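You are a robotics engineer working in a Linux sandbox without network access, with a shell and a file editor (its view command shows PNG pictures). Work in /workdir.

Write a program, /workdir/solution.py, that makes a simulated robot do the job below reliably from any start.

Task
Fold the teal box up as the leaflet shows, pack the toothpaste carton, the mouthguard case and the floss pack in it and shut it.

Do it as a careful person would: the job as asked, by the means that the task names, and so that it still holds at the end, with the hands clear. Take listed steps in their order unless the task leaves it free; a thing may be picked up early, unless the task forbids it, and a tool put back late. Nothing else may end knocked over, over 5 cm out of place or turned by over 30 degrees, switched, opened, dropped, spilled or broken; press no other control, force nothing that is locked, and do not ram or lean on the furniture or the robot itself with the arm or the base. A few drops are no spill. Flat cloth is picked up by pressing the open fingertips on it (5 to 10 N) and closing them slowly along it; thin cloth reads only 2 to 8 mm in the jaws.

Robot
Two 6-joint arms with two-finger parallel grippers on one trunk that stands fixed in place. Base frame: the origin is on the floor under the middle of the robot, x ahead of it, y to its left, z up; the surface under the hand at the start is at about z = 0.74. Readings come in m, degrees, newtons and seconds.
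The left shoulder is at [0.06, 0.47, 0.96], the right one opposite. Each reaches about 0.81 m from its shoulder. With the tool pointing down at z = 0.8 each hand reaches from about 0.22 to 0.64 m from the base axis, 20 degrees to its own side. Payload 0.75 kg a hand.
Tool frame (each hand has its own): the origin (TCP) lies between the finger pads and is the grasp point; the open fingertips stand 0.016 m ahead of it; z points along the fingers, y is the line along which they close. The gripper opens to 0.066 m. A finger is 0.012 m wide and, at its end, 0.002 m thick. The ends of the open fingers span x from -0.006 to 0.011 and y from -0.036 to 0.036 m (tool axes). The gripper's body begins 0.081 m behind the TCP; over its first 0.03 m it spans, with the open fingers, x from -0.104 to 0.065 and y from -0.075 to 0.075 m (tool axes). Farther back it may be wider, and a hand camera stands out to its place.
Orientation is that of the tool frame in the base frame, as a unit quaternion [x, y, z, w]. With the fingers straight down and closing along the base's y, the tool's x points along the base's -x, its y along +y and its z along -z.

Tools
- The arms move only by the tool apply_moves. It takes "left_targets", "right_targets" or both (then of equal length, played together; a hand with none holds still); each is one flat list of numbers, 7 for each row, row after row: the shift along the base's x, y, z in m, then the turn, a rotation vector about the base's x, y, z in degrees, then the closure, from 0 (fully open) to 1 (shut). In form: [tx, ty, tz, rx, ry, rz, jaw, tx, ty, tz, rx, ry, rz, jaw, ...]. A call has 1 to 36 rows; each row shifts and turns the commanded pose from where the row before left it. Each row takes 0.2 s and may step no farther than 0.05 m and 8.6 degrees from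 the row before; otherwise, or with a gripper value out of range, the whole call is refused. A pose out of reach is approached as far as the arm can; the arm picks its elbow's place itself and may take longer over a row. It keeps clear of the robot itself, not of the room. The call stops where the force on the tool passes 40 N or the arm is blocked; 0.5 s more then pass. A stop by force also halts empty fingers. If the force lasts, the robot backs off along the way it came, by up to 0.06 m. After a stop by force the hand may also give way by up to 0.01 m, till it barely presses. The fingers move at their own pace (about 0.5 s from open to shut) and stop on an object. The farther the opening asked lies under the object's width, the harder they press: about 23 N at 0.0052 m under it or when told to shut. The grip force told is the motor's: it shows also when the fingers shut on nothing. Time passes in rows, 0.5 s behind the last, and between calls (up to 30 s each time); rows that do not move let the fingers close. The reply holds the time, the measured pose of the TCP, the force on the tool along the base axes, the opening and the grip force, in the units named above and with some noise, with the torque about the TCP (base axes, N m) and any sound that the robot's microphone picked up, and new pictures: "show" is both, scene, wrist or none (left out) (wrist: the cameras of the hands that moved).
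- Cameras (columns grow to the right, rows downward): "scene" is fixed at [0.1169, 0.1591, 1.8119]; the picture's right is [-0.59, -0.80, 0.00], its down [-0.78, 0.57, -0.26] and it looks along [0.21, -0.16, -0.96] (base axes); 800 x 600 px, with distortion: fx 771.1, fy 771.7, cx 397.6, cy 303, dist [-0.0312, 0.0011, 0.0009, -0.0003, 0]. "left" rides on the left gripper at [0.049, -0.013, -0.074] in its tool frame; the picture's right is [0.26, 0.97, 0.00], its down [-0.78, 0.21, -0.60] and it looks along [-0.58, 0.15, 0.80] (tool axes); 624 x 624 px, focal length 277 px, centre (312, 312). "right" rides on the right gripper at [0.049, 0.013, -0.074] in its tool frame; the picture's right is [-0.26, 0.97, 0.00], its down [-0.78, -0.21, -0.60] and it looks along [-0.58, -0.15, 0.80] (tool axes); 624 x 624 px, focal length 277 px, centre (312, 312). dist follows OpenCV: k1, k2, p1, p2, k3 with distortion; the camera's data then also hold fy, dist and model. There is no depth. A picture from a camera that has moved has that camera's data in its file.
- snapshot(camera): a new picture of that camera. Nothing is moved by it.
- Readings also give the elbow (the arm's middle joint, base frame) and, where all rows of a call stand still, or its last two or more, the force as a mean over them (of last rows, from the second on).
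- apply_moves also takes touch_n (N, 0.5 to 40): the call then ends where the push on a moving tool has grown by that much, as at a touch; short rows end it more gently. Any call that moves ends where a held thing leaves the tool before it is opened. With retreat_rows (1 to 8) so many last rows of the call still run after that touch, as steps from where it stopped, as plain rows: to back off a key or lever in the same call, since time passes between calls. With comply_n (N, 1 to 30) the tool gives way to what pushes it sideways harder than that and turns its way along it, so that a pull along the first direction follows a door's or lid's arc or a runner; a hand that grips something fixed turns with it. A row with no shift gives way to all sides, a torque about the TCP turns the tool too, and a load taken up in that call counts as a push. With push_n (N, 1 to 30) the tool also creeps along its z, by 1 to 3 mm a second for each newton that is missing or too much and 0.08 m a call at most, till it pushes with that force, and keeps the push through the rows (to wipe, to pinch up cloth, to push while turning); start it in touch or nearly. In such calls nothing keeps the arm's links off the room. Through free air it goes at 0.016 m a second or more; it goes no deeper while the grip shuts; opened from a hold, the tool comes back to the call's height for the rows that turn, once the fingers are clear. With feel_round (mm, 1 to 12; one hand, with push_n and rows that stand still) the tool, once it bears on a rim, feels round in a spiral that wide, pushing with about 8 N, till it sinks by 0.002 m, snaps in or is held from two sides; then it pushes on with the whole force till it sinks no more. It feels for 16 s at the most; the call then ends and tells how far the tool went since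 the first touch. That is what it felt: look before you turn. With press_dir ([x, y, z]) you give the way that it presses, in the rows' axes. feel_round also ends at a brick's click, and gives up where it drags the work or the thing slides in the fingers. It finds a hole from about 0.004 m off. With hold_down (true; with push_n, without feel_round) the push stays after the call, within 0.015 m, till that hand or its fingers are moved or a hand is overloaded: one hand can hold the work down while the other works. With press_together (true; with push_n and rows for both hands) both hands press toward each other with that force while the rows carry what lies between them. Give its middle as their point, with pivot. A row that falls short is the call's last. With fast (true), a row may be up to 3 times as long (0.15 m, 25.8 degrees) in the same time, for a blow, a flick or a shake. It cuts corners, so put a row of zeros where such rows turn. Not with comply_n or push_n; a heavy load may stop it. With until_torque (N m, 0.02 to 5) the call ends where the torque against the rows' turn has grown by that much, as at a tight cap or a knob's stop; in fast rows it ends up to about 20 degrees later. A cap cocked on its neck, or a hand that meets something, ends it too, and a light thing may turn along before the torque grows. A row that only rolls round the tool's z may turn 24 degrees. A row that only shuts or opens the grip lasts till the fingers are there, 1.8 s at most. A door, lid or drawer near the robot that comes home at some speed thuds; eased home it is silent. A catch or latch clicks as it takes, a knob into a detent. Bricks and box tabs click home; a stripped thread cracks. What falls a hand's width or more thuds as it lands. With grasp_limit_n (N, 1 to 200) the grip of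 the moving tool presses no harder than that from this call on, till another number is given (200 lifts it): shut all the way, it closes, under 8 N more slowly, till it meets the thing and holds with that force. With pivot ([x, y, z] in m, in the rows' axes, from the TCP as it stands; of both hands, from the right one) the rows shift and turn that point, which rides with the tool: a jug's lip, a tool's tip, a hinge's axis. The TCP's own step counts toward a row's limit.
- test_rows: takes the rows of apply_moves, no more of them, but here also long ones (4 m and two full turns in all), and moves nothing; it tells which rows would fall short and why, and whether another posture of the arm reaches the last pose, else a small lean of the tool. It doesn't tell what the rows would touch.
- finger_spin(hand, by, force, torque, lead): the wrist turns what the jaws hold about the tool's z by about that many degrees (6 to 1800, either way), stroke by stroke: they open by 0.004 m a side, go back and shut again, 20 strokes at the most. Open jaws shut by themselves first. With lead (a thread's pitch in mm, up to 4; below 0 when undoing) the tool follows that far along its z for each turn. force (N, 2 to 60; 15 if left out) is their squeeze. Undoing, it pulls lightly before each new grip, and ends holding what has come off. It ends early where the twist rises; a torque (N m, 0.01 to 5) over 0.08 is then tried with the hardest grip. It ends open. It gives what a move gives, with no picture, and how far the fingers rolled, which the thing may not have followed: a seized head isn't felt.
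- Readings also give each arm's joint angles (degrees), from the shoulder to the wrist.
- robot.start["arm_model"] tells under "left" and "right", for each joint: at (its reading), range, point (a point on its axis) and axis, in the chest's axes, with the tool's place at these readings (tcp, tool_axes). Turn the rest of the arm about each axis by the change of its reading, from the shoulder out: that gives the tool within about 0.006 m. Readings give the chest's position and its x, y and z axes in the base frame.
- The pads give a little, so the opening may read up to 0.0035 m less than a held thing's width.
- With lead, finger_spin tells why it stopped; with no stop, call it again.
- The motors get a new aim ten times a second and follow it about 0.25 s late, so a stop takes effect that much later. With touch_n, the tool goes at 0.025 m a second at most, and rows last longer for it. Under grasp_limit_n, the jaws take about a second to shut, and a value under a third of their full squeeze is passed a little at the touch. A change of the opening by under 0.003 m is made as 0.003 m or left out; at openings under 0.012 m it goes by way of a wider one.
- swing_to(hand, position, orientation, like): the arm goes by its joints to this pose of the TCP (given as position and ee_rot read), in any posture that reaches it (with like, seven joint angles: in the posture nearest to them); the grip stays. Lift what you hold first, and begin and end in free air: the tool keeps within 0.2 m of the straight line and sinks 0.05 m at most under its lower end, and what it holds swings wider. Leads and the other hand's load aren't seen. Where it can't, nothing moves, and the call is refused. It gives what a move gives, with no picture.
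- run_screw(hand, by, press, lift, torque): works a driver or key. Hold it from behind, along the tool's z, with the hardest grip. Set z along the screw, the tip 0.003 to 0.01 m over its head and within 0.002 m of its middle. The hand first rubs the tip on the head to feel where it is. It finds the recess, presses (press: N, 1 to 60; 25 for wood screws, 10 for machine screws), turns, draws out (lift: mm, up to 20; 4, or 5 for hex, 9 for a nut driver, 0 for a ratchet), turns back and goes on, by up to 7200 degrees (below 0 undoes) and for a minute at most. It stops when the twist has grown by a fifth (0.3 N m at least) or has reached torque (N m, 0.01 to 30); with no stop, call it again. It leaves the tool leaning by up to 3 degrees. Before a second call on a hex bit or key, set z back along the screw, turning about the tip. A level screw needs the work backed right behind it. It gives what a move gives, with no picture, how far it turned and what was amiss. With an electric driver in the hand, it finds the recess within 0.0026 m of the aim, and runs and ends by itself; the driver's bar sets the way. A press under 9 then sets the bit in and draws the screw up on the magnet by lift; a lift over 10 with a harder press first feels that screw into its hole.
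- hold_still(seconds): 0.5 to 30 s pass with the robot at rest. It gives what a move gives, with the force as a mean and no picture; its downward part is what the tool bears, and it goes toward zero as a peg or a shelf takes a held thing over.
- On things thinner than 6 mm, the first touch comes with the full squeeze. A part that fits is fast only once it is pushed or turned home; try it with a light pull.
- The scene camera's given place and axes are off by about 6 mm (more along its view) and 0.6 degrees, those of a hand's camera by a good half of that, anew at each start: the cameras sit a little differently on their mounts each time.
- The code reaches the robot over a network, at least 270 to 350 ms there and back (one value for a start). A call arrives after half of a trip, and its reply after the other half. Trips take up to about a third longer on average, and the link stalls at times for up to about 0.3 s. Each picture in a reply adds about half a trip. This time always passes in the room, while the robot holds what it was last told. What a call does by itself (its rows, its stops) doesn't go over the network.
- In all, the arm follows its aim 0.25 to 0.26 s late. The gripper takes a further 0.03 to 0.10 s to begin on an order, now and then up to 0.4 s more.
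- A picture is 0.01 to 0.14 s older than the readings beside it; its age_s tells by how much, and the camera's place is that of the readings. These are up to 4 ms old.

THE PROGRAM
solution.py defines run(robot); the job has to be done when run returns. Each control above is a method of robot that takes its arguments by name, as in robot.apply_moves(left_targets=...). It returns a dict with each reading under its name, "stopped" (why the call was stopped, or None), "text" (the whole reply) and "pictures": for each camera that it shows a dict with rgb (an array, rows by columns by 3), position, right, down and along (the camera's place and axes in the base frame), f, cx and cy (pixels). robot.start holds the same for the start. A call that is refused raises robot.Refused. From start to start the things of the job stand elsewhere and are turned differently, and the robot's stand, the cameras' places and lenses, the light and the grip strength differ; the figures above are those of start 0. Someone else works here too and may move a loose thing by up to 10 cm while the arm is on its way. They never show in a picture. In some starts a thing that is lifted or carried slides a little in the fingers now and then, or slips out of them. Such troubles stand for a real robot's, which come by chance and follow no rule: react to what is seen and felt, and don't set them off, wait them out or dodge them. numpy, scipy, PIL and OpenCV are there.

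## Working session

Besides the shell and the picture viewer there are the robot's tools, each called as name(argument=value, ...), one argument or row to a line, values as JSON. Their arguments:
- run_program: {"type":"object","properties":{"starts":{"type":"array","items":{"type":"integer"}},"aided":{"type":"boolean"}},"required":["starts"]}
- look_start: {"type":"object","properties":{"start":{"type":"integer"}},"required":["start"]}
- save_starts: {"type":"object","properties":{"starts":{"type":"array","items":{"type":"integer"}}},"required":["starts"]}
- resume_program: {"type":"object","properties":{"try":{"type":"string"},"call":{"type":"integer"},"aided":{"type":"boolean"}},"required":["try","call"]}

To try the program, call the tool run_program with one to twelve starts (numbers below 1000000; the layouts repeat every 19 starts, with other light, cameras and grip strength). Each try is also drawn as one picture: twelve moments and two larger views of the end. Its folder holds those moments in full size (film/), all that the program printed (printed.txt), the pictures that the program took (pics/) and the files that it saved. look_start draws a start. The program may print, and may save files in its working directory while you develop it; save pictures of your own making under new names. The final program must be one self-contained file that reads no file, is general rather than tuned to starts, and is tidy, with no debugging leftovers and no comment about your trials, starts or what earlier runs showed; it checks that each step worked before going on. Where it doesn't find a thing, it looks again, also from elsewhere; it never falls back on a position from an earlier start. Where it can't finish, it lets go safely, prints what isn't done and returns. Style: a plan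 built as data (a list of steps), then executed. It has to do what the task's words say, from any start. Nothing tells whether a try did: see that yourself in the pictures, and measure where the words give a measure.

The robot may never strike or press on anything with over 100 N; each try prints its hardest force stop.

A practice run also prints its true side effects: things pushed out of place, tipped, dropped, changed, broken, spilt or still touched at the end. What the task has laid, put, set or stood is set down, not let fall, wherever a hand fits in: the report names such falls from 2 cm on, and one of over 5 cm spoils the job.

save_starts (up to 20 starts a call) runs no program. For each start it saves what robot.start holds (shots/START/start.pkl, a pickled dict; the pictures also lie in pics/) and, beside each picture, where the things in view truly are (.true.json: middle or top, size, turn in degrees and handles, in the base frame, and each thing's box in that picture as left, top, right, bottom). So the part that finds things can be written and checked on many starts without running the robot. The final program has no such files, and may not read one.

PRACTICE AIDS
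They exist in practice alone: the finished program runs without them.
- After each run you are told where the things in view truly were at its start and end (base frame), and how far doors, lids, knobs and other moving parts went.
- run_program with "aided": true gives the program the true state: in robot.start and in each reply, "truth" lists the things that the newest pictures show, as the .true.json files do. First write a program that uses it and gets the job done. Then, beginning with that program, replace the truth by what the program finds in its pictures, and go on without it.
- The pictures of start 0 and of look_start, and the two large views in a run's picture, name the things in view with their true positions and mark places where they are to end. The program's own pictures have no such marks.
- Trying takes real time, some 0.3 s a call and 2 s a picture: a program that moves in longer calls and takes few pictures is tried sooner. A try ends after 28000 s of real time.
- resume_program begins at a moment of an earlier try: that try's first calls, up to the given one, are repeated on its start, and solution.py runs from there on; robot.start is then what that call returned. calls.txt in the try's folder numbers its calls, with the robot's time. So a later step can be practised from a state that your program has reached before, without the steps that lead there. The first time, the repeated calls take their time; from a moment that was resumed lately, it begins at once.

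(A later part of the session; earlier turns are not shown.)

```bash
cd /workdir && ls src dev runs | head -100 && wc -l src/*.py && cat src/a_head.py src/b_box.py
```

```text
dev:
an.py
arm.py
base0.py
build.py
c.py
cal1.py
cal2.py
cal3.py
cal4.py
cal_004_start17.pkl
dry.py
fing.py
fing2.py
fit0.py
harness.py
kin.py
lib0.py
m.sh
model.py
mont.py
n.sh
ov.py
p1.py
p2.py
p3.py
p4.py
p5.py
p6.py
p7.py
p8.py
p9.py
pic.py
rect0.py
stiff.py
t1.py
t2.py
t3.py
t4.py
t5.py
tk.py
top.py

runs:
002_start14
003_start1
004_start17
004_start21
005_start1
006_start17
007_start17
008_start17
009_start17
010_start17
011_start17
012_start17
013_start17
014_start17
015_start17
016_start17
017_start0
017_start3
017_start5
018_start3
019_start3
020_start0
020_start1
020_start12
021_start0
021_start9
022_start0
022_start1
022_start12
023_start0
023_start1
023_start12
024_start1
024_start12
025_start0
025_start1
025_start12
026_start0
026_start12
027_start0
027_start17
028_start0
028_start1
028_start4
029_start1
029_start4
030_start1
030_start4
031_start0
031_start1
031_start17
032_start0
032_start12
032_start17
033_start0
034_start0
  127 src/a_head.py
   92 src/b_box.py
  295 src/c_track.py
  232 src/d_rig.py
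  335 src/e_steps.py
   15 src/f_plan.py
 1096 total
"""Fold the teal mailer box, pack the three things in it and shut it.

The box is tracked as a chain of hinged panels in the pictures of all three cameras. The same
filter learns how far each hand truly is from where its motors say it is.

Box axes (mm): X points away from the robot, Y toward the lid, Z up from the table.
"""
import re
from dataclasses import dataclass, field

import cv2
import numpy as np
from scipy.ndimage import map_coordinates
from scipy.spatial.transform import Rotation

TABLE = 0.74
HANDS = ("left", "right")
EX, EY, EZ = np.eye(3)


class Trouble(Exception):
    """A step did not work out."""


# ---------------------------------------------------------------- geometry

def unit(v):
    v = np.asarray(v, float)
    return v / np.maximum(np.linalg.norm(v, axis=-1, keepdims=True), 1e-12)


def sin(degrees):
    return np.sin(np.radians(degrees))


def cos(degrees):
    return np.cos(np.radians(degrees))


def wrap(degrees):
    return (degrees + 180) % 360 - 180


def turn(vector):
    """Rotation matrix of a rotation vector in degrees."""
    return Rotation.from_rotvec(np.asarray(vector, float), degrees=True).as_matrix()


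def turn_between(start, end):
    return Rotation.from_matrix(end @ start.T).as_rotvec(degrees=True)


def axes(z, y):
    """Tool orientation with the fingers along z, closing along y."""
    z = unit(z)
    y = unit(np.asarray(y, float) - z * (z @ y))
    return np.column_stack([np.cross(y, z), y, z])


def placed(rotation, position):
    frame = np.eye(4)
    frame[:3, :3], frame[:3, 3] = rotation, position
    return frame


def apply(frame, points):
    return np.asarray(points, float) @ frame[:3, :3].T + frame[:3, 3]


def nudged(frame, change):
    """The frame shifted by change[:3] (m) and turned about its origin by change[3:] (degrees)."""
    return placed(turn(change[3:]) @ frame[:3, :3], frame[:3, 3] + change[:3])


# ---------------------------------------------------------------- the arms

SHOULDER = {"left": np.array([0.06, 0.47, 0.96]), "right": np.array([0.06, -0.47, 0.96])}
JOINT_SIGN = {"left": np.array([-1, 1, 1, -1, 1, -1]), "right": np.ones(6)}
UPPER_ARM, FOREARM, WRIST_TO_TCP = np.array([0.05955, 0, 0.3]), 0.3, 0.2
JOINT_LOW = np.array([-172, -60, 35, -170, -100, -170])
JOINT_HIGH = np.array([172, 68, 174, 170, 120, 170])
FINGERTIP = np.array([0.0039, 0, 0.016])
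OPEN = 66.0
MOUNT = {"left": placed(turn([-31.16, -23.97, 72.43]), [0.0488, -0.0127, -0.0743]),
         "right": placed(turn([-25.67, -33.36, 100.80]), [0.0488, 0.0127, -0.0743])}


def forward(hand, q):
    """The tool's frame, and each joint's axis and a point on it."""
    base = turn(EZ * q[0])
    upper = base @ turn(EY * q[1])
    fore = upper @ turn(EY * q[2])
    rolled = fore @ turn(EZ * q[3])
    tool = rolled @ turn(EY * q[4]) @ turn(EZ * q[5])
    elbow = SHOULDER[hand] + upper @ UPPER_ARM
    wrist = elbow + fore[:, 2] * FOREARM
    joint_axes = np.array([EZ, base[:, 1], base[:, 1], fore[:, 2], rolled[:, 1], tool[:, 2]])
    points = np.array([SHOULDER[hand], SHOULDER[hand], elbow, wrist, wrist, wrist])
    return placed(tool, wrist + tool[:, 2] * WRIST_TO_TCP), joint_axes, points


def inverse(hand, tool, near):
    """The joint angles for a tool frame that lie nearest to the given ones."""
    reach = tool[:3, 3] - tool[:3, 2] * WRIST_TO_TCP - SHOULDER[hand]
    length, crank = np.linalg.norm(UPPER_ARM), np.arctan2(UPPER_ARM[0], UPPER_ARM[2])
    bend = np.arccos(np.clip((reach @ reach - length ** 2 - FOREARM ** 2) / (2 * length * FOREARM), -1, 1))
    lift = (np.arctan2(np.hypot(*reach[:2]), reach[2])
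            - np.arctan2(FOREARM * np.sin(bend), length + FOREARM * np.cos(bend)))
    arm = np.degrees([np.arctan2(reach[1], reach[0]), lift - crank, bend + crank])
    rest = (turn(EZ * arm[0]) @ turn(EY * (arm[1] + arm[2]))).T @ tool[:3, :3]
    options = []
    for s in (1, -1):
        wrist = np.degrees([np.arctan2(s * rest[1, 2], s * rest[0, 2]),
                            s * np.arccos(np.clip(rest[2, 2], -1, 1)),
                            np.arctan2(s * rest[2, 1], -s * rest[2, 0])])
        options.append(np.r_[arm, near[3:] + wrap(wrist - near[3:])])
    return min(options, key=lambda q: np.abs(q - near).sum())


def gravity_torques(hand, q):
    tool, joint_axes, points = forward(hand, q)
    shoulder, elbow, wrist = points[[0, 2, 3]]
    masses = [(0.8, 0.3 * shoulder + 0.7 * elbow, 1), (0.75, (elbow + wrist) / 2, 2),
              (0.85, wrist + tool[:3, :3] @ [-0.015, 0, 0.09], 5)]
    return sum(9.81 * mass * np.cross(centre - points, joint_axes)[:, 2] * (np.arange(6) <= last)
               for mass, centre, last in masses)


# ---------------------------------------------------------------- the box

def mirrored(outline, sx=-1, sy=1):
    points = [(sx * x, sy * y) for x, y in outline]
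    return points if sx * sy > 0 else points[::-1]


def symmetric(right_half):
    return right_half + mirrored(right_half)


HALF_CARD = 1.5
SIDE = [(86.5, -73.3), (139.5, -73.3), (139.5, 73.3), (86.5, 73.3)]
EAR = [(88.6, 73.3), (137.6, 73.3), (137.6, 112.4), (127.8, 132.4), (89.6, 132.4)]
WING = [(82.2, 134.7), (89.8, 137.1), (99.6, 142.5), (108.9, 153), (118.3, 167.4), (127.4, 185.2),
        (127.4, 249.2), (82.2, 266.1)]

# name: parent, a point on the crease, the crease's axis, the outline in the flat blank (anticlockwise)
PANELS = {
    "floor": (None, (0, 0), (0, 0), symmetric([(86.5, -76.5), (86.5, 76.5)])),
    "near side": ("floor", (-86.5, 0), (0, 1), mirrored(SIDE)),
    "far side": ("floor", (86.5, 0), (0, -1), SIDE),
    "near front ear": ("near side", (0, -73.3), (-1, 0), mirrored(EAR, -1, -1)),
    "far front ear": ("far side", (0, -73.3), (-1, 0), mirrored(EAR, 1, -1)),
    "near back ear": ("near side", (0, 73.3), (1, 0), mirrored(EAR)),
    "far back ear": ("far side", (0, 73.3), (1, 0), EAR),
    "front wall": ("floor", (0, -76.5), (-1, 0), symmetric([(86.5, -129.6), (86.5, -76.5)])),
    "wall top": ("front wall", (0, -129.6), (-1, 0), symmetric([(83.5, -136.4), (83.5, -129.6)])),
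    "inner wall": ("wall top", (0, -136.4), (-1, 0), symmetric([(81, -186.7), (83.5, -136.4)])),
    "back wall": ("floor", (0, 76.5), (1, 0), symmetric([(86.5, 76.5), (86.5, 129.6)])),
    "lid": ("back wall", (0, 129.6), (1, 0), symmetric([(82.2, 129.6), (82.2, 273.1)])),
    "near wing": ("lid", (-82.2, 0), (0, 1), mirrored(WING)),
    "far wing": ("lid", (82.2, 0), (0, -1), WING),
    "flap": ("lid", (0, 273.1), (1, 0), symmetric([(77, 273.1), (65.3, 318.6)])),
}
NAMES = list(PANELS)
PARENT = [NAMES.index(PANELS[name][0] or name) for name in NAMES]
CREASE_POINT = np.array([(*PANELS[name][1], 0) for name in NAMES]) / 1000
CREASE_AXIS = np.array([(*PANELS[name][2], 0) for name in NAMES], float)


def panel_frames(pose, angles):
    """Each panel's frame for a pose (x, y, yaw) and the crease angles in the order of NAMES[1:]."""
    frames = [placed(turn(EZ * pose[2]), [pose[0], pose[1], TABLE + HALF_CARD / 1000])]
    for i, rotation in enumerate(turn(CREASE_AXIS[1:] * np.asarray(angles)[:, None]), 1):
        frames.append(frames[PARENT[i]] @ placed(rotation, CREASE_POINT[i] - rotation @ CREASE_POINT[i]))
    return np.array(frames)


def survey_panels():
    """The panels as bounding planes, as points along their rims, and which creases carry them."""
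    planes, cut, rims = [], [], []
    carried = np.eye(len(NAMES), dtype=bool)
    for i, name in enumerate(NAMES):
        carried[i] |= carried[PARENT[i]]
        creases = [k for k in range(1, len(NAMES)) if i in (k, PARENT[k])]
        corners = np.array([(x, y, 0) for x, y in PANELS[name][3]]) / 1000
        bounds = [(*EZ, HALF_CARD / 1000, False), (*-EZ, HALF_CARD / 1000, False)]
        for a, b in zip(corners, np.roll(corners, -1, 0)):
            along = unit(b - a)
            out = np.cross(along, EZ)
            folded = any(np.abs(np.cross([a, b] - CREASE_POINT[k], CREASE_AXIS[k])).max() < 1e-4 for k in creases)
            bounds.append((*out, out @ a, not folded))
            count = int(max(1, np.linalg.norm(b - a) // 0.004))
            for point in a + np.outer((np.arange(count) + 0.5) / count, b - a):
                on_tab = point[1] < -0.186 and 0.028 < abs(point[0]) < 0.066
                rims += [(i, *(point + side * EZ * HALF_CARD / 1000), *along) for side in (1, -1) if not on_tab]
        bounds = np.array(bounds + bounds[:1] * (10 - len(bounds)))
        planes.append(bounds[:, :4])
        cut.append(bounds[:, 4] > 0)
    rims = np.array(rims)
    return np.array(planes), np.array(cut), rims[:, 0].astype(int), rims[:, 1:4], rims[:, 4:], carried


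PLANES, CUT_EDGE, RIM_PANEL, RIM_POINT, RIM_ALONG, CARRIED_BY = survey_panels()


def cast_rays(frames, eye, targets):
    """Where rays from the eye first meet the card (1 is at the target), and whether it is teal there."""
    normals = np.einsum("pij,pkj->kpi", frames[:, :3, :3], PLANES[..., :3])
    gaps = PLANES[..., 3].T + np.einsum("kpi,pi->kp", normals, frames[:, :3, 3] - eye)
    rates = (normals @ (targets - eye).T).astype(np.float32)
    rates[rates == 0] = 1e-9
    crossings = gaps[..., None].astype(np.float32) / rates
    entries = np.where(rates < 0, crossings, 0)
    entry, leave = entries.max(0), np.where(rates > 0, crossings, np.inf).min(0)
    entry[entry >= leave] = np.inf
    panel, ray = entry.argmin(0), np.arange(len(targets))
    face = entries[:, panel, ray].argmax(0)
    return entry[panel, ray], np.isfinite(entry[panel, ray]) & ~CUT_EDGE[panel, face]
```

```bash
cd /workdir && cat src/c_track.py
```

```text
# ---------------------------------------------------------------- seeing

class Picture:
    def __init__(self, camera, data):
        self.camera, self.data, self.rgb = camera, data, data["rgb"]
        self.focal = np.array([data["f"], data.get("fy", data["f"])])
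        self.centre = np.array([data["cx"], data["cy"]]) - 0.5
        given = np.column_stack([data["right"], data["down"], data["along"]])
        self.frame = placed(Rotation.from_matrix(given).as_matrix(), data["position"])
        smooth = cv2.GaussianBlur(self.rgb.astype(np.float32), (0, 0), 0.7)
        r, g, b = np.moveaxis(smooth, 2, 0)
        self.brightness = smooth.max(2)
        self.chroma = (g + b) / 2 - r
        strength = (np.minimum(g, b) - r) / (g + r + 20)
        self.teal = (np.clip((strength - 0.08) / 0.1, 0, 1) * (b < 1.3 * g) * (g < 1.5 * b)).astype(np.float32)
        dark = ((self.brightness < 62) & (self.teal < 0.5)).astype(np.uint8)
        dark = cv2.dilate(cv2.morphologyEx(dark, cv2.MORPH_OPEN, np.ones((7, 7))), np.ones((7, 7)))
        self.clear = 1 - dark.astype(np.float32)

    def project(self, frame, points):
        local = (points - frame[:3, 3]) @ frame[:3, :3]
        x, y = np.moveaxis(local[..., :2] / np.maximum(local[..., 2:], 1e-3), -1, 0)
        k1, k2, p1, p2, k3 = self.data.get("dist", np.zeros(5))
        r = np.minimum(x * x + y * y, 2)
        gain = 1 + r * (k1 + r * (k2 + r * k3))
        bent = [x * gain + 2 * p1 * x * y + p2 * (r + 2 * x * x), y * gain + p1 * (r + 2 * y * y) + 2 * p2 * x * y]
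        return np.stack(bent, -1) * self.focal + self.centre


def sample(image, pixels, order=1):
    return map_coordinates(image, np.moveaxis(pixels[..., ::-1], -1, 0), order=order)


def profiles(pixels, normals, span):
    """Offsets up to span, and the pixels along each normal in half steps, 3 px farther both ways."""
    steps = np.arange(-span - 3, span + 3.01, 0.5)
    return steps[6:-6], pixels[:, None] + normals[:, None] * steps[:, None]


def best_offsets(offsets, strength):
    """Where each row of edge strengths peaks, to a fraction of a pixel, and how high."""
    row = np.arange(len(strength))
    peak = np.argmax(strength * np.exp(-0.5 * (offsets / offsets[-1]) ** 2), 1)
    before, at, after = (strength[row, np.clip(peak + k, 0, len(offsets) - 1)] for k in (-1, 0, 1))
    return offsets[peak] + 0.5 * np.clip((before - after) / (2 * (before - 2 * at + after) - 1e-6), -0.5, 0.5), at


def fit_mount(picture, width):
    """The hand camera's frame in the tool, found from the outline of the fingers."""
    points, along = [], []
    for s in (1, -1):
        for back in np.arange(2, 30, 1.5):
            points += [[8.72 + 0.207 * back, s * (width / 2 + 2.5 + 0.414 * back), 16 - back],
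                       [-0.96 - 0.35 * back, s * (width / 2 + 0.094 * back), 16 - back]]
            along += [[0.207 * s, 0.414, -s], [0.35 * s, -0.094, s]]
        for x in np.linspace(0.5, 7.3, 10):
            points.append([x, s * width / 2, 16])
            along.append([s, 0, 0])
    points, along = np.array(points) / 1000, np.array(along)
    prior, change = np.repeat([0.003, 0.3], 3), np.zeros(6)

    def seen(at, change):
        return picture.project(nudged(MOUNT[picture.camera], change), at)

    for span in (24, 16, 10, 5, 3):
        pixels = seen(points, change)
        normals = unit(seen(points + along * 1e-4, change) - pixels)[:, ::-1] * [1, -1]
        offsets, line = profiles(pixels, normals, span)
        grey = sample(picture.brightness, line)
        found, strength = best_offsets(offsets, np.where(grey[:, :-12] < 70, grey[:, 8:-4] - grey[:, 4:-8], 0))
        edges = pixels + normals * found[:, None]
        for _ in range(4):
            miss = np.sum((seen(points, change) - edges) * normals, 1)
            slope = np.column_stack([np.sum((seen(points, change + step) - edges) * normals, 1) - miss
                                     for step in np.diag(prior) / 100]) * 100
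            weight = (strength > 15) / (1 + (5 * miss / span) ** 2)
            change -= prior * np.linalg.solve(slope.T @ (slope * weight[:, None]) + np.eye(6),
                                              slope.T @ (weight * miss) + change / prior)
    return nudged(MOUNT[picture.camera], change), np.mean((strength > 15) & (np.abs(miss) < 0.7))


POSE, ANGLES, SCENE = slice(0, 3), slice(3, 17), slice(35, 41)
JOINTS = {"left": slice(17, 23), "right": slice(26, 32)}
SHIFT = {"left": slice(23, 26), "right": slice(32, 35)}
HAND_BALLS = [((0, 0, -0.14), 0.06), ((-0.095, 0, -0.115), 0.05), ((0.045, 0, -0.09), 0.04),
              ((0, 0.045, -0.09), 0.045), ((0, -0.045, -0.09), 0.045), ((0, 0, -0.035), 0.03)]
JOINT_DOUBT = np.array([1.0, 1.5, 1.5, 2.0, 2.0, 2.0])


class Tracker:
    """A Kalman filter over the box's pose and creases and the errors of both arms and the scene camera."""

    def __init__(self):
        arm = [*JOINT_DOUBT, 0.003, 0.003, 0.003]
        self.x = np.zeros(41)
        self.cov = np.diag(np.r_[0.02, 0.02, 5, np.full(14, 0.5), arm, arm, np.repeat([0.006, 0.6], 3)] ** 2)
        self.joints, self.width, self.mount = {}, dict.fromkeys(HANDS, OPEN), dict(MOUNT)
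        self.random = np.random.default_rng(0)

    def angle(self, name):
        return self.x[2 + NAMES.index(name)]

    def doubt(self, name):
        i = 2 + NAMES.index(name)
        return np.sqrt(self.cov[i, i])

    def expect(self, name, angle, doubt):
        i = 2 + NAMES.index(name)
        self.cov[i], self.cov[:, i] = 0, 0
        self.x[i], self.cov[i, i] = angle, doubt ** 2

    def may_have_slid(self, millimetres):
        self.cov[POSE, POSE] += np.diag([millimetres / 1000, millimetres / 1000, millimetres / 3]) ** 2

    def arm_moved(self, hand, joints):
        travel = np.abs(joints - self.joints.get(hand, joints))
        self.cov[JOINTS[hand], JOINTS[hand]] += np.diag(0.005 * travel)
        self.cov[SHIFT[hand], SHIFT[hand]] += np.eye(3) * 1e-8 * travel.sum()
        self.joints[hand] = joints

    def frames(self, x=None):
        x = self.x if x is None else x
        return panel_frames(x[POSE], x[ANGLES])

    def tool(self, hand, joints=None, x=None):
        """The tool's true frame at these joint readings."""
        x = self.x if x is None else x
        tool = forward(hand, (self.joints[hand] if joints is None else joints) + x[JOINTS[hand]])[0]
        return placed(tool[:3, :3], tool[:3, 3] + x[SHIFT[hand]])

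    def camera(self, picture, x=None):
        x = self.x if x is None else x
        if picture.camera == "scene":
            return nudged(picture.frame, x[SCENE])
        return self.tool(picture.camera, x=x) @ self.mount[picture.camera]

    def hidden(self, picture, eye, points):
        """Which points the robot's own arms or base plate hide."""
        rays = points - eye
        hidden = (picture.camera == "scene") & (eye[0] + rays[:, 0] * (0.84 - eye[2]) / rays[:, 2] < 0.185)
        for hand in HANDS:
            links = forward(hand, self.joints[hand] + self.x[JOINTS[hand]])[2][[0, 2, 3]]
            balls = [(c, 0.055) for a, b in zip(links, links[1:]) for c in np.linspace(a, b, 8)]
            balls += [(apply(self.tool(hand), c), radius) for c, radius in HAND_BALLS]
            if hand == picture.camera:
                knuckles = [(0.017, side * (self.width[hand] / 2000 + 0.014), -0.043) for side in (1, -1)]
                balls = [(c, 0.017) for c in apply(self.tool(hand), knuckles)]
            for centre, radius in balls:
                nearest = np.clip(rays @ (centre - eye) / np.sum(rays * rays, 1), 0, 1)
                hidden |= np.linalg.norm(eye + rays * nearest[:, None] - centre, axis=1) < radius
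        return hidden

    def edges(self, picture, x, probe=1.5, ignore=()):
        """The rim points at which teal should end: panel, point, pixel, outward normal and m per pixel."""
        frames, camera = self.frames(x), self.camera(picture, x)
        eye = camera[:3, 3]
        points = np.einsum("nij,nj->ni", frames[RIM_PANEL, :3, :3], RIM_POINT) + frames[RIM_PANEL, :3, 3]
        along = np.einsum("nij,nj->ni", frames[RIM_PANEL, :3, :3], RIM_ALONG)
        pixels, depth = picture.project(camera, points), (points - eye) @ camera[:3, 2]
        keep = np.flatnonzero((depth > 0.02) & (sample(picture.clear, pixels) > 0.5) & ~np.isin(RIM_PANEL, ignore))
        keep = keep[~self.hidden(picture, eye, points[keep])]
        keep = keep[cast_rays(frames, eye, points[keep])[0] > 1 - 0.0005 / depth[keep]]
        points, pixels, along = points[keep], pixels[keep], along[keep]
        tangents = picture.project(camera, points + along * 1e-4) - pixels
        normals = unit(tangents)[:, ::-1] * [1, -1]
        across = unit(np.cross(along, points - eye))
        rate = np.sum((picture.project(camera, points + across * 1e-4) - pixels) * normals, 1) / 1e-4
        across /= np.where(np.abs(rate) < 1, 1, rate)[:, None]
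        ahead, behind = (cast_rays(frames, eye, points + s * probe * across)[1] for s in (1, -1))
        out = np.where(behind, 1, -1)[:, None]
        lit = np.cross(along, frames[RIM_PANEL[keep], :3, 2])[:, 2] > 0.3
        beyond, within = (cast_rays(frames, eye, points + px * out * across)[1] for px in (2.5 * probe, -4))
        use = (ahead != behind) & within & (lit | ~beyond)
        return RIM_PANEL[keep][use], points[use], pixels[use], (normals * out)[use], (across * out)[use]

    def slopes(self, picture, x, panels, points, across):
        """How many pixels each edge point moves outward for a change of each state."""
        frames, pull = self.frames(x), across / np.sum(across * across, 1, keepdims=True)

        def about(axis, pivot):
            return np.radians(np.sum(pull * np.cross(axis, points - pivot), 1))

        slopes = np.zeros((len(points), 41))
        slopes[:, POSE] = np.column_stack([pull[:, :2], about(EZ, frames[0, :3, 3])])
        for i in range(1, len(NAMES)):
            slopes[:, 2 + i] = CARRIED_BY[panels, i] * about(frames[i, :3, :3] @ CREASE_AXIS[i],
                                                            apply(frames[i], CREASE_POINT[i]))
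        hand = picture.camera
        if hand == "scene":
            eye = self.camera(picture, x)[:3, 3]
            slopes[:, SCENE] = -np.column_stack([pull, *(about(axis, eye) for axis in np.eye(3))])
        else:
            _, joint_axes, pivots = forward(hand, self.joints[hand] + x[JOINTS[hand]])
            slopes[:, JOINTS[hand]] = -np.column_stack(list(map(about, joint_axes, pivots + x[SHIFT[hand]])))
            slopes[:, SHIFT[hand]] = -pull
        return slopes

    @staticmethod
    def find_edges(picture, pixels, normals, span):
        """How far outward of each pixel the teal ends, and whether it does so within span."""
        offsets, line = profiles(pixels, normals, span)
        chroma, teal, clear = (sample(image, line) for image in (picture.chroma, picture.teal, picture.clear))
        faded = (teal[:, 9:-3] < 0.5) | (np.minimum(chroma[:, 7:-5], chroma[:, 9:-3]) < 0.55 * chroma[:, 2:-10])
        ends = (teal[:, 2:-10] > 0.7) & faded & (clear[:, 8:-4] > 0.9)
        found, strength = best_offsets(offsets, (chroma[:, 4:-8] - chroma[:, 8:-4]) * ends)
        return found, strength > 6

    def align_roughly(self, picture, x, ignore):
        """A random search within the present doubt for the state that covers the teal best."""
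        root = np.linalg.cholesky(self.cov + 1e-12 * np.eye(41))
        mean, spread = np.linalg.solve(root, x - self.x), np.eye(41) * 1.3
        for blur in (10, 6, 3):
            x = self.x + root @ mean
            panels, points, pixels, normals, across = (a[::2] for a in self.edges(picture, x, 4, ignore))
            if len(panels) < 10:
                break
            slopes = self.slopes(picture, x, panels, points, across) @ root
            basis = np.linalg.svd(slopes, full_matrices=False)[2][:8]
            cover = cv2.GaussianBlur((picture.teal - 0.5) * picture.clear, (0, 0), blur / 2)
            step, doubt = np.zeros(len(basis)), basis @ spread @ basis.T
            for _ in range(4):
                trials = np.vstack([step, self.random.multivariate_normal(step, doubt, 400)])
                moved = pixels + (trials @ (slopes @ basis.T).T)[..., None] * normals
                score = (sample(cover, moved - blur * normals, 0) - sample(cover, moved + blur * normals, 0)).sum(1)
                best = trials[np.argsort(np.sum((mean + trials @ basis) ** 2, 1) - 2 * score)[:30]]
                step, doubt = best.mean(0), np.cov(best.T) + 0.15 * doubt
            mean, spread = mean + step @ basis, spread * 0.3
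        return self.x + root @ mean

    def align(self, picture, x, spans, ignore=()):
        """Fit the edges; returns the state and its covariance."""
        cov = self.cov
        for span in spans:
            panels, points, pixels, normals, across = self.edges(picture, x, ignore=ignore)
            found, ok = self.find_edges(picture, pixels, normals, span)
            slopes = self.slopes(picture, x, panels, points, across)
            wanted = found + slopes @ (x - self.x)
            for _ in range(4):
                miss = wanted - slopes @ (x - self.x)
                weight = ok / (1 + (4 * miss / span) ** 2) / (1.5 + span / 4) ** 2
                cov = np.linalg.solve(np.eye(41) + self.cov @ slopes.T @ (slopes * weight[:, None]), self.cov)
                x = self.x + cov @ slopes.T @ (weight * wanted)
        return x, (cov + cov.T) / 2

    def agreement(self, picture, x, span=2):
        """For each panel, how many of its edge points were found and how many were expected."""
        panels, _, pixels, normals, _ = self.edges(picture, x)
        ok = self.find_edges(picture, pixels, normals, span)[1]
        return np.bincount(panels, ok, len(NAMES)), np.bincount(panels, minlength=len(NAMES))

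    def scan(self, picture, name, angles):
        """How well the picture agrees with each of these angles of a crease."""
        x, scores = self.x.copy(), []
        for x[2 + NAMES.index(name)] in angles:
            found, expected = self.agreement(picture, x)
            scores.append(np.sum(found - 0.5 * expected))
        return np.array(scores)

    def search(self, picture, turns):
        """Look for the box all over the table, turned by any of these angles from its last known yaw."""
        camera, cell = self.camera(picture), 0.004
        eye, pose = camera[:3, 3], self.x[POSE].copy()
        grid = np.stack(np.meshgrid(np.arange(-0.3, 1.1, cell), np.arange(-0.9, 0.9, cell)), -1)
        ground = np.concatenate([grid, np.full_like(grid[..., :1], TABLE)], -1)
        view = sample((picture.teal - 0.5) * picture.clear, picture.project(camera, ground))
        view[self.hidden(picture, eye, ground.reshape(-1, 3)).reshape(view.shape)] = 0
        shape = np.zeros((181, 181), np.uint8)
        for frame, name in zip(self.frames(), NAMES):
            rays = apply(frame, [(x / 1000, y / 1000, 0) for x, y in PANELS[name][3]]) - eye
            shadow = eye[:2] + rays[:, :2] * (TABLE - eye[2]) / rays[:, 2:]
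            cv2.fillConvexPoly(shape, np.int32(np.round((shadow - pose[:2]) / cell + 90)), 1)
        pattern = 2 * shape.astype(np.float32) - cv2.dilate(shape, np.ones((11, 11)))
        matches = []
        for angle in turns:
            turned = cv2.warpAffine(pattern, cv2.getRotationMatrix2D((90, 90), -float(angle), 1), (181, 181))
            _, score, _, (column, row) = cv2.minMaxLoc(cv2.matchTemplate(view, turned, cv2.TM_CCORR))
            matches.append((score, *grid[row + 90, column + 90], wrap(pose[2] + angle)))
        self.x[POSE] = max(matches)[1:]
        self.cov[POSE], self.cov[:, POSE] = 0, 0
        self.may_have_slid(10)

    def update(self, picture):
        """Take a picture in. Returns the share of the expected edges that it shows; a poor fit is dropped.

        Panels whose angle is in much doubt are left out."""
        unsure = [i for i in range(1, len(NAMES)) if self.doubt(NAMES[i]) > 8]
        ignore = CARRIED_BY[:, unsure].any(1)
        x = self.align_roughly(picture, self.x, np.flatnonzero(ignore))
        x, cov = self.align(picture, x, (10, 6, 4, 3, 2), np.flatnonzero(ignore))
        found, expected = (counts[~ignore].sum() for counts in self.agreement(picture, x))
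        share = found / max(expected, 40)
        if share >= 0.6:
            self.x, self.cov = x, cov
        return share
```

```bash
cd /workdir && cat src/d_rig.py
```

```text
# ---------------------------------------------------------------- moving

DEAD_BAND = np.array([0.15, 1.05, 0.37, 0.12, 0.2, 0.1])
SAG = np.array([0, 0.18, 0.03, 0.3, 0.15, 0])
STIFFNESS = np.array([2.8, 2.85, 5.3, 2.2, 4.0, 1.0])
DOWN = axes(-EZ, EY)


@dataclass
class Way:
    """A place for the middle of the fingertips, the tool's axes, the opening (mm) and the push (N) there."""
    position: np.ndarray
    rotation: np.ndarray
    opening: float = None
    push: np.ndarray = field(default_factory=lambda: np.zeros(3))


class Spot:
    """Axes that lie on the table, in which ways are given in mm."""

    def __init__(self, x, y, yaw):
        self.pose = np.array([x, y, yaw])
        self.frame = placed(turn(EZ * yaw), [x, y, TABLE])

    def __call__(self, point, rotation, opening=None, push=(0, 0, 0)):
        yaw = self.frame[:3, :3]
        return Way(apply(self.frame, np.divide(point, 1000)), yaw @ rotation, opening, yaw @ push)

    def local(self, position):
        return (position - self.frame[:3, 3]) @ self.frame[:3, :3] * 1000


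def closure(opening):
    return float(np.clip(1 - opening / OPEN, 0, 1))


def row_between(start, end):
    """The shift and turn from one frame to another, and how many rows they take."""
    row = np.r_[end[:3, 3] - start[:3, 3], turn_between(start[:3, :3], end[:3, :3])]
    return row, max(1, np.linalg.norm(row[:3]) / 0.0495, np.linalg.norm(row[3:]) / 8.5)


class Arm:
    """Turns ways into rows, making up for the joints' friction, sag and reading errors."""

    def __init__(self, hand, tracker, reading):
        self.hand, self.tracker, self.slack, self.rise = hand, tracker, np.zeros(6), 0
        self.read(reading)
        self.settle()
        self.opening = self.width

    def read(self, reading):
        joints = np.array(reading[self.hand + "_joint angles"])[[0, 1, 3, 4, 5, 6]] * JOINT_SIGN[self.hand]
        tool, joint_axes, points = forward(self.hand, joints)
        slopes = np.cross(joint_axes, tool[:3, 3] - points)
        miss = reading[self.hand + "_position"] - tool[:3, 3]
        self.joints = joints + np.degrees(slopes @ np.linalg.solve(slopes.T @ slopes + 0.01 * np.eye(3), miss))
        self.tracker.arm_moved(self.hand, self.joints)
        self.width = self.tracker.width[self.hand] = reading[self.hand + "_grip_width"] * 1000
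        self.squeeze = reading[self.hand + "_finger_force"]
        self.force = np.array(reading[self.hand + "_contact_force"])

    def command_for(self, joints, push):
        tool, joint_axes, points = forward(self.hand, joints)
        wind_up = np.cross(joint_axes, apply(tool, FINGERTIP) - points) @ push / STIFFNESS
        return forward(self.hand, joints + wind_up + self.slack - SAG * gravity_torques(self.hand, joints))[0]

    def push_for(self, shift):
        """The push on the fingertips that makes the joints give by this much."""
        tool, joint_axes, points = forward(self.hand, self.joints)
        levers = np.cross(joint_axes, apply(tool, FINGERTIP) - points)
        return np.linalg.solve(levers.T @ (levers * np.radians(1 / STIFFNESS)[:, None]), shift)

    def settle(self):
        """Take the arm's present place as the one that its command stands for."""
        self.goal, self.push, self.rise = self.joints, np.zeros(3), 0
        self.command = self.command_for(self.goal, self.push)

    def way_at(self, joints):
        tool = self.tracker.tool(self.hand, joints)
        return Way(apply(tool, FINGERTIP) - self.rise * EZ, tool[:3, :3])

    def here(self):
        return self.way_at(self.joints)

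    def joints_for(self, way, near):
        error, shift = self.tracker.x[JOINTS[self.hand]], self.tracker.x[SHIFT[self.hand]]
        tool = placed(way.rotation, way.position + self.rise * EZ - way.rotation @ FINGERTIP - shift)
        return inverse(self.hand, tool, near + error) - error

    def plan(self, ways, step, degrees):
        """The commanded frames and openings, one for each row, that lead through the ways."""
        frames, openings, start = [self.command], [self.opening], self.way_at(self.goal)
        for way in ways:
            push, opening = self.push, self.opening
            widening = 0 if way.opening is None else way.opening - opening
            shift, swing = way.position - start.position, turn_between(start.rotation, way.rotation)
            count = int(np.ceil(max(1, np.linalg.norm(shift) * 1000 / step, np.linalg.norm(swing) / degrees,
                                    abs(widening) / step, np.linalg.norm(way.push - push) / 7) - 1e-6))
            for part in np.arange(1, count + 1) / count:
                between = Way(start.position + shift * part, turn(swing * part) @ start.rotation)
                joints = self.joints_for(between, self.goal)
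                self.slack = np.clip(self.slack + 10 * (joints - self.goal), -DEAD_BAND, DEAD_BAND)
                self.goal, self.push, self.opening = joints, push + (way.push - push) * part, opening + widening * part
                command = self.command_for(joints, self.push)
                repeats = int(np.ceil(row_between(frames[-1], command)[1]))
                frames += [command] * repeats
                openings += [self.opening] * repeats
            start = way
        # The fingers follow their orders a row sooner than the arm does.
        return list(zip(frames[1:] + frames[-1:] * int(openings[-1] != openings[-2]), openings))

    def rows(self, plan):
        rows = []
        for command, opening in plan:
            row, lengths = row_between(self.command, command)
            self.command = nudged(self.command, row / lengths)
            rows += [*map(float, row / lengths), closure(opening)]
        return rows


class Rig:
    """The robot with its cameras."""

    PARKED = {"left": (0.27, 0.55, 1.03), "right": (0.27, -0.5, 1.03)}

    def __init__(self, robot):
        self.robot, self.tracker = robot, Tracker()
        self.arms = {hand: Arm(hand, self.tracker, robot.start) for hand in HANDS}
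        self.reply, self.seen = robot.start, None

    def call(self, control, **arguments):
        self.reply = getattr(self.robot, control)(**arguments)
        if "left_position" in self.reply:
            for arm in self.arms.values():
                arm.read(self.reply)
        return self.reply

    def move(self, step=40, degrees=7.5, pressing=False, options=None, **ways):
        """Lead one or both hands through their ways. Raises Trouble if they are stopped."""
        arms = [self.arms[hand] for hand in ways]
        plans = [arm.plan(ways[arm.hand], step, degrees) for arm in arms]
        count, done = max(map(len, plans)), 0
        while done < count:
            part = range(done, min(count, done + 36))
            targets = {arm.hand + "_targets": arm.rows([plan[min(i, len(plan) - 1)] for i in part])
                       for arm, plan in zip(arms, plans)}
            stopped = self.call("apply_moves", **targets, **(options or {}))["stopped"]
            done += len(part)
            if stopped:
                for arm in arms:
                    arm.command = forward(arm.hand, arm.joints)[0]
                if "left the tool" not in stopped:
                    for arm in arms:
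                        arm.goal, arm.push = arm.joints, np.zeros(3)
                    raise Trouble(stopped)
                row = re.search(r"row (\d+)", stopped)
                done = part[int(row[1]) - 1] if row else part[-1]
            elif any(float(metres) > 0.006 or float(angle) > 6 for metres, angle in
                     re.findall(r"short by ([\d.]+) m and ([\d.]+) degrees", self.reply["text"])):
                for arm in arms:
                    arm.settle()
                raise Trouble("a place is out of reach")
        if not pressing:
            for arm in arms:
                arm.settle()

    def press(self, **ways):
        """Bear down with each way's push, finding the true height of what lies under the fingers by feel."""
        for _ in range(5):
            self.move(step=4, pressing=True, **{hand: [way] for hand, way in ways.items()})
            misses = {hand: self.arms[hand].here().position[2] - way.position[2] for hand, way in ways.items()}
            note(self, "press " + " ".join(f"{m*1000:.1f}/{self.arms[h].force[2]:.0f}" for h, m in misses.items()))
            if max(map(abs, misses.values())) < 0.0015:
                return
            for hand, miss in misses.items():
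                self.arms[hand].rise += miss
        raise Trouble("the card is not under the fingers")

    def lead(self, hand, way, most=12):
        """Go to a way against the card's spring, pushing as much harder as it takes."""
        arm = self.arms[hand]
        push = arm.push
        for _ in range(3):
            self.move(step=10, degrees=5, pressing=True, **{hand: [Way(way.position, way.rotation, way.opening, push)]})
            lag = way.position - arm.here().position
            if np.linalg.norm(lag) < 0.004:
                return
            push = push + 0.7 * arm.push_for(lag)
            push = push * min(1, most / np.linalg.norm(push))

    def follow(self, steps, **manner):
        """Like move, for a list of steps that each give a way for every moving hand."""
        self.move(**{hand: [step[hand] for step in steps] for hand in steps[0]}, **manner)

    def grip(self, hand, opening, limit=200):
        """Move the fingers alone."""
        self.arms[hand].opening = opening
        self.call("apply_moves", **{hand + "_targets": [0] * 6 + [closure(opening)]}, grasp_limit_n=limit)

    def wait(self, seconds):
        self.call("hold_still", seconds=seconds)

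    def picture(self, camera):
        return Picture(camera, self.call("snapshot", camera=camera)["pictures"][camera])

    def look(self, camera):
        self.seen = self.picture(camera)
        return self.tracker.update(self.seen)

    def box(self):
        return Spot(*self.tracker.x[POSE])

    def travel(self, **ways):
        """Go to a way over the top of everything on the table."""
        routes = {}
        for hand, way in ways.items():
            here = self.arms[hand].here()
            routes[hand] = [Way(np.r_[here.position[:2], max(here.position[2], TABLE + 0.12)], here.rotation),
                            Way(np.r_[way.position[:2], max(way.position[2], TABLE + 0.12)], way.rotation, way.opening),
                            way]
        self.move(**routes)

    def park(self, *hands):
        """Clear the scene camera's view."""
        ways = {hand: Way(np.array(self.PARKED[hand]), axes(-EZ, EX if hand == "left" else -EX)) for hand in hands}
        away = {hand: way for hand, way in ways.items()
                if np.linalg.norm(self.arms[hand].here().position - way.position) > 0.03}
        if away:
            self.travel(**away)
```

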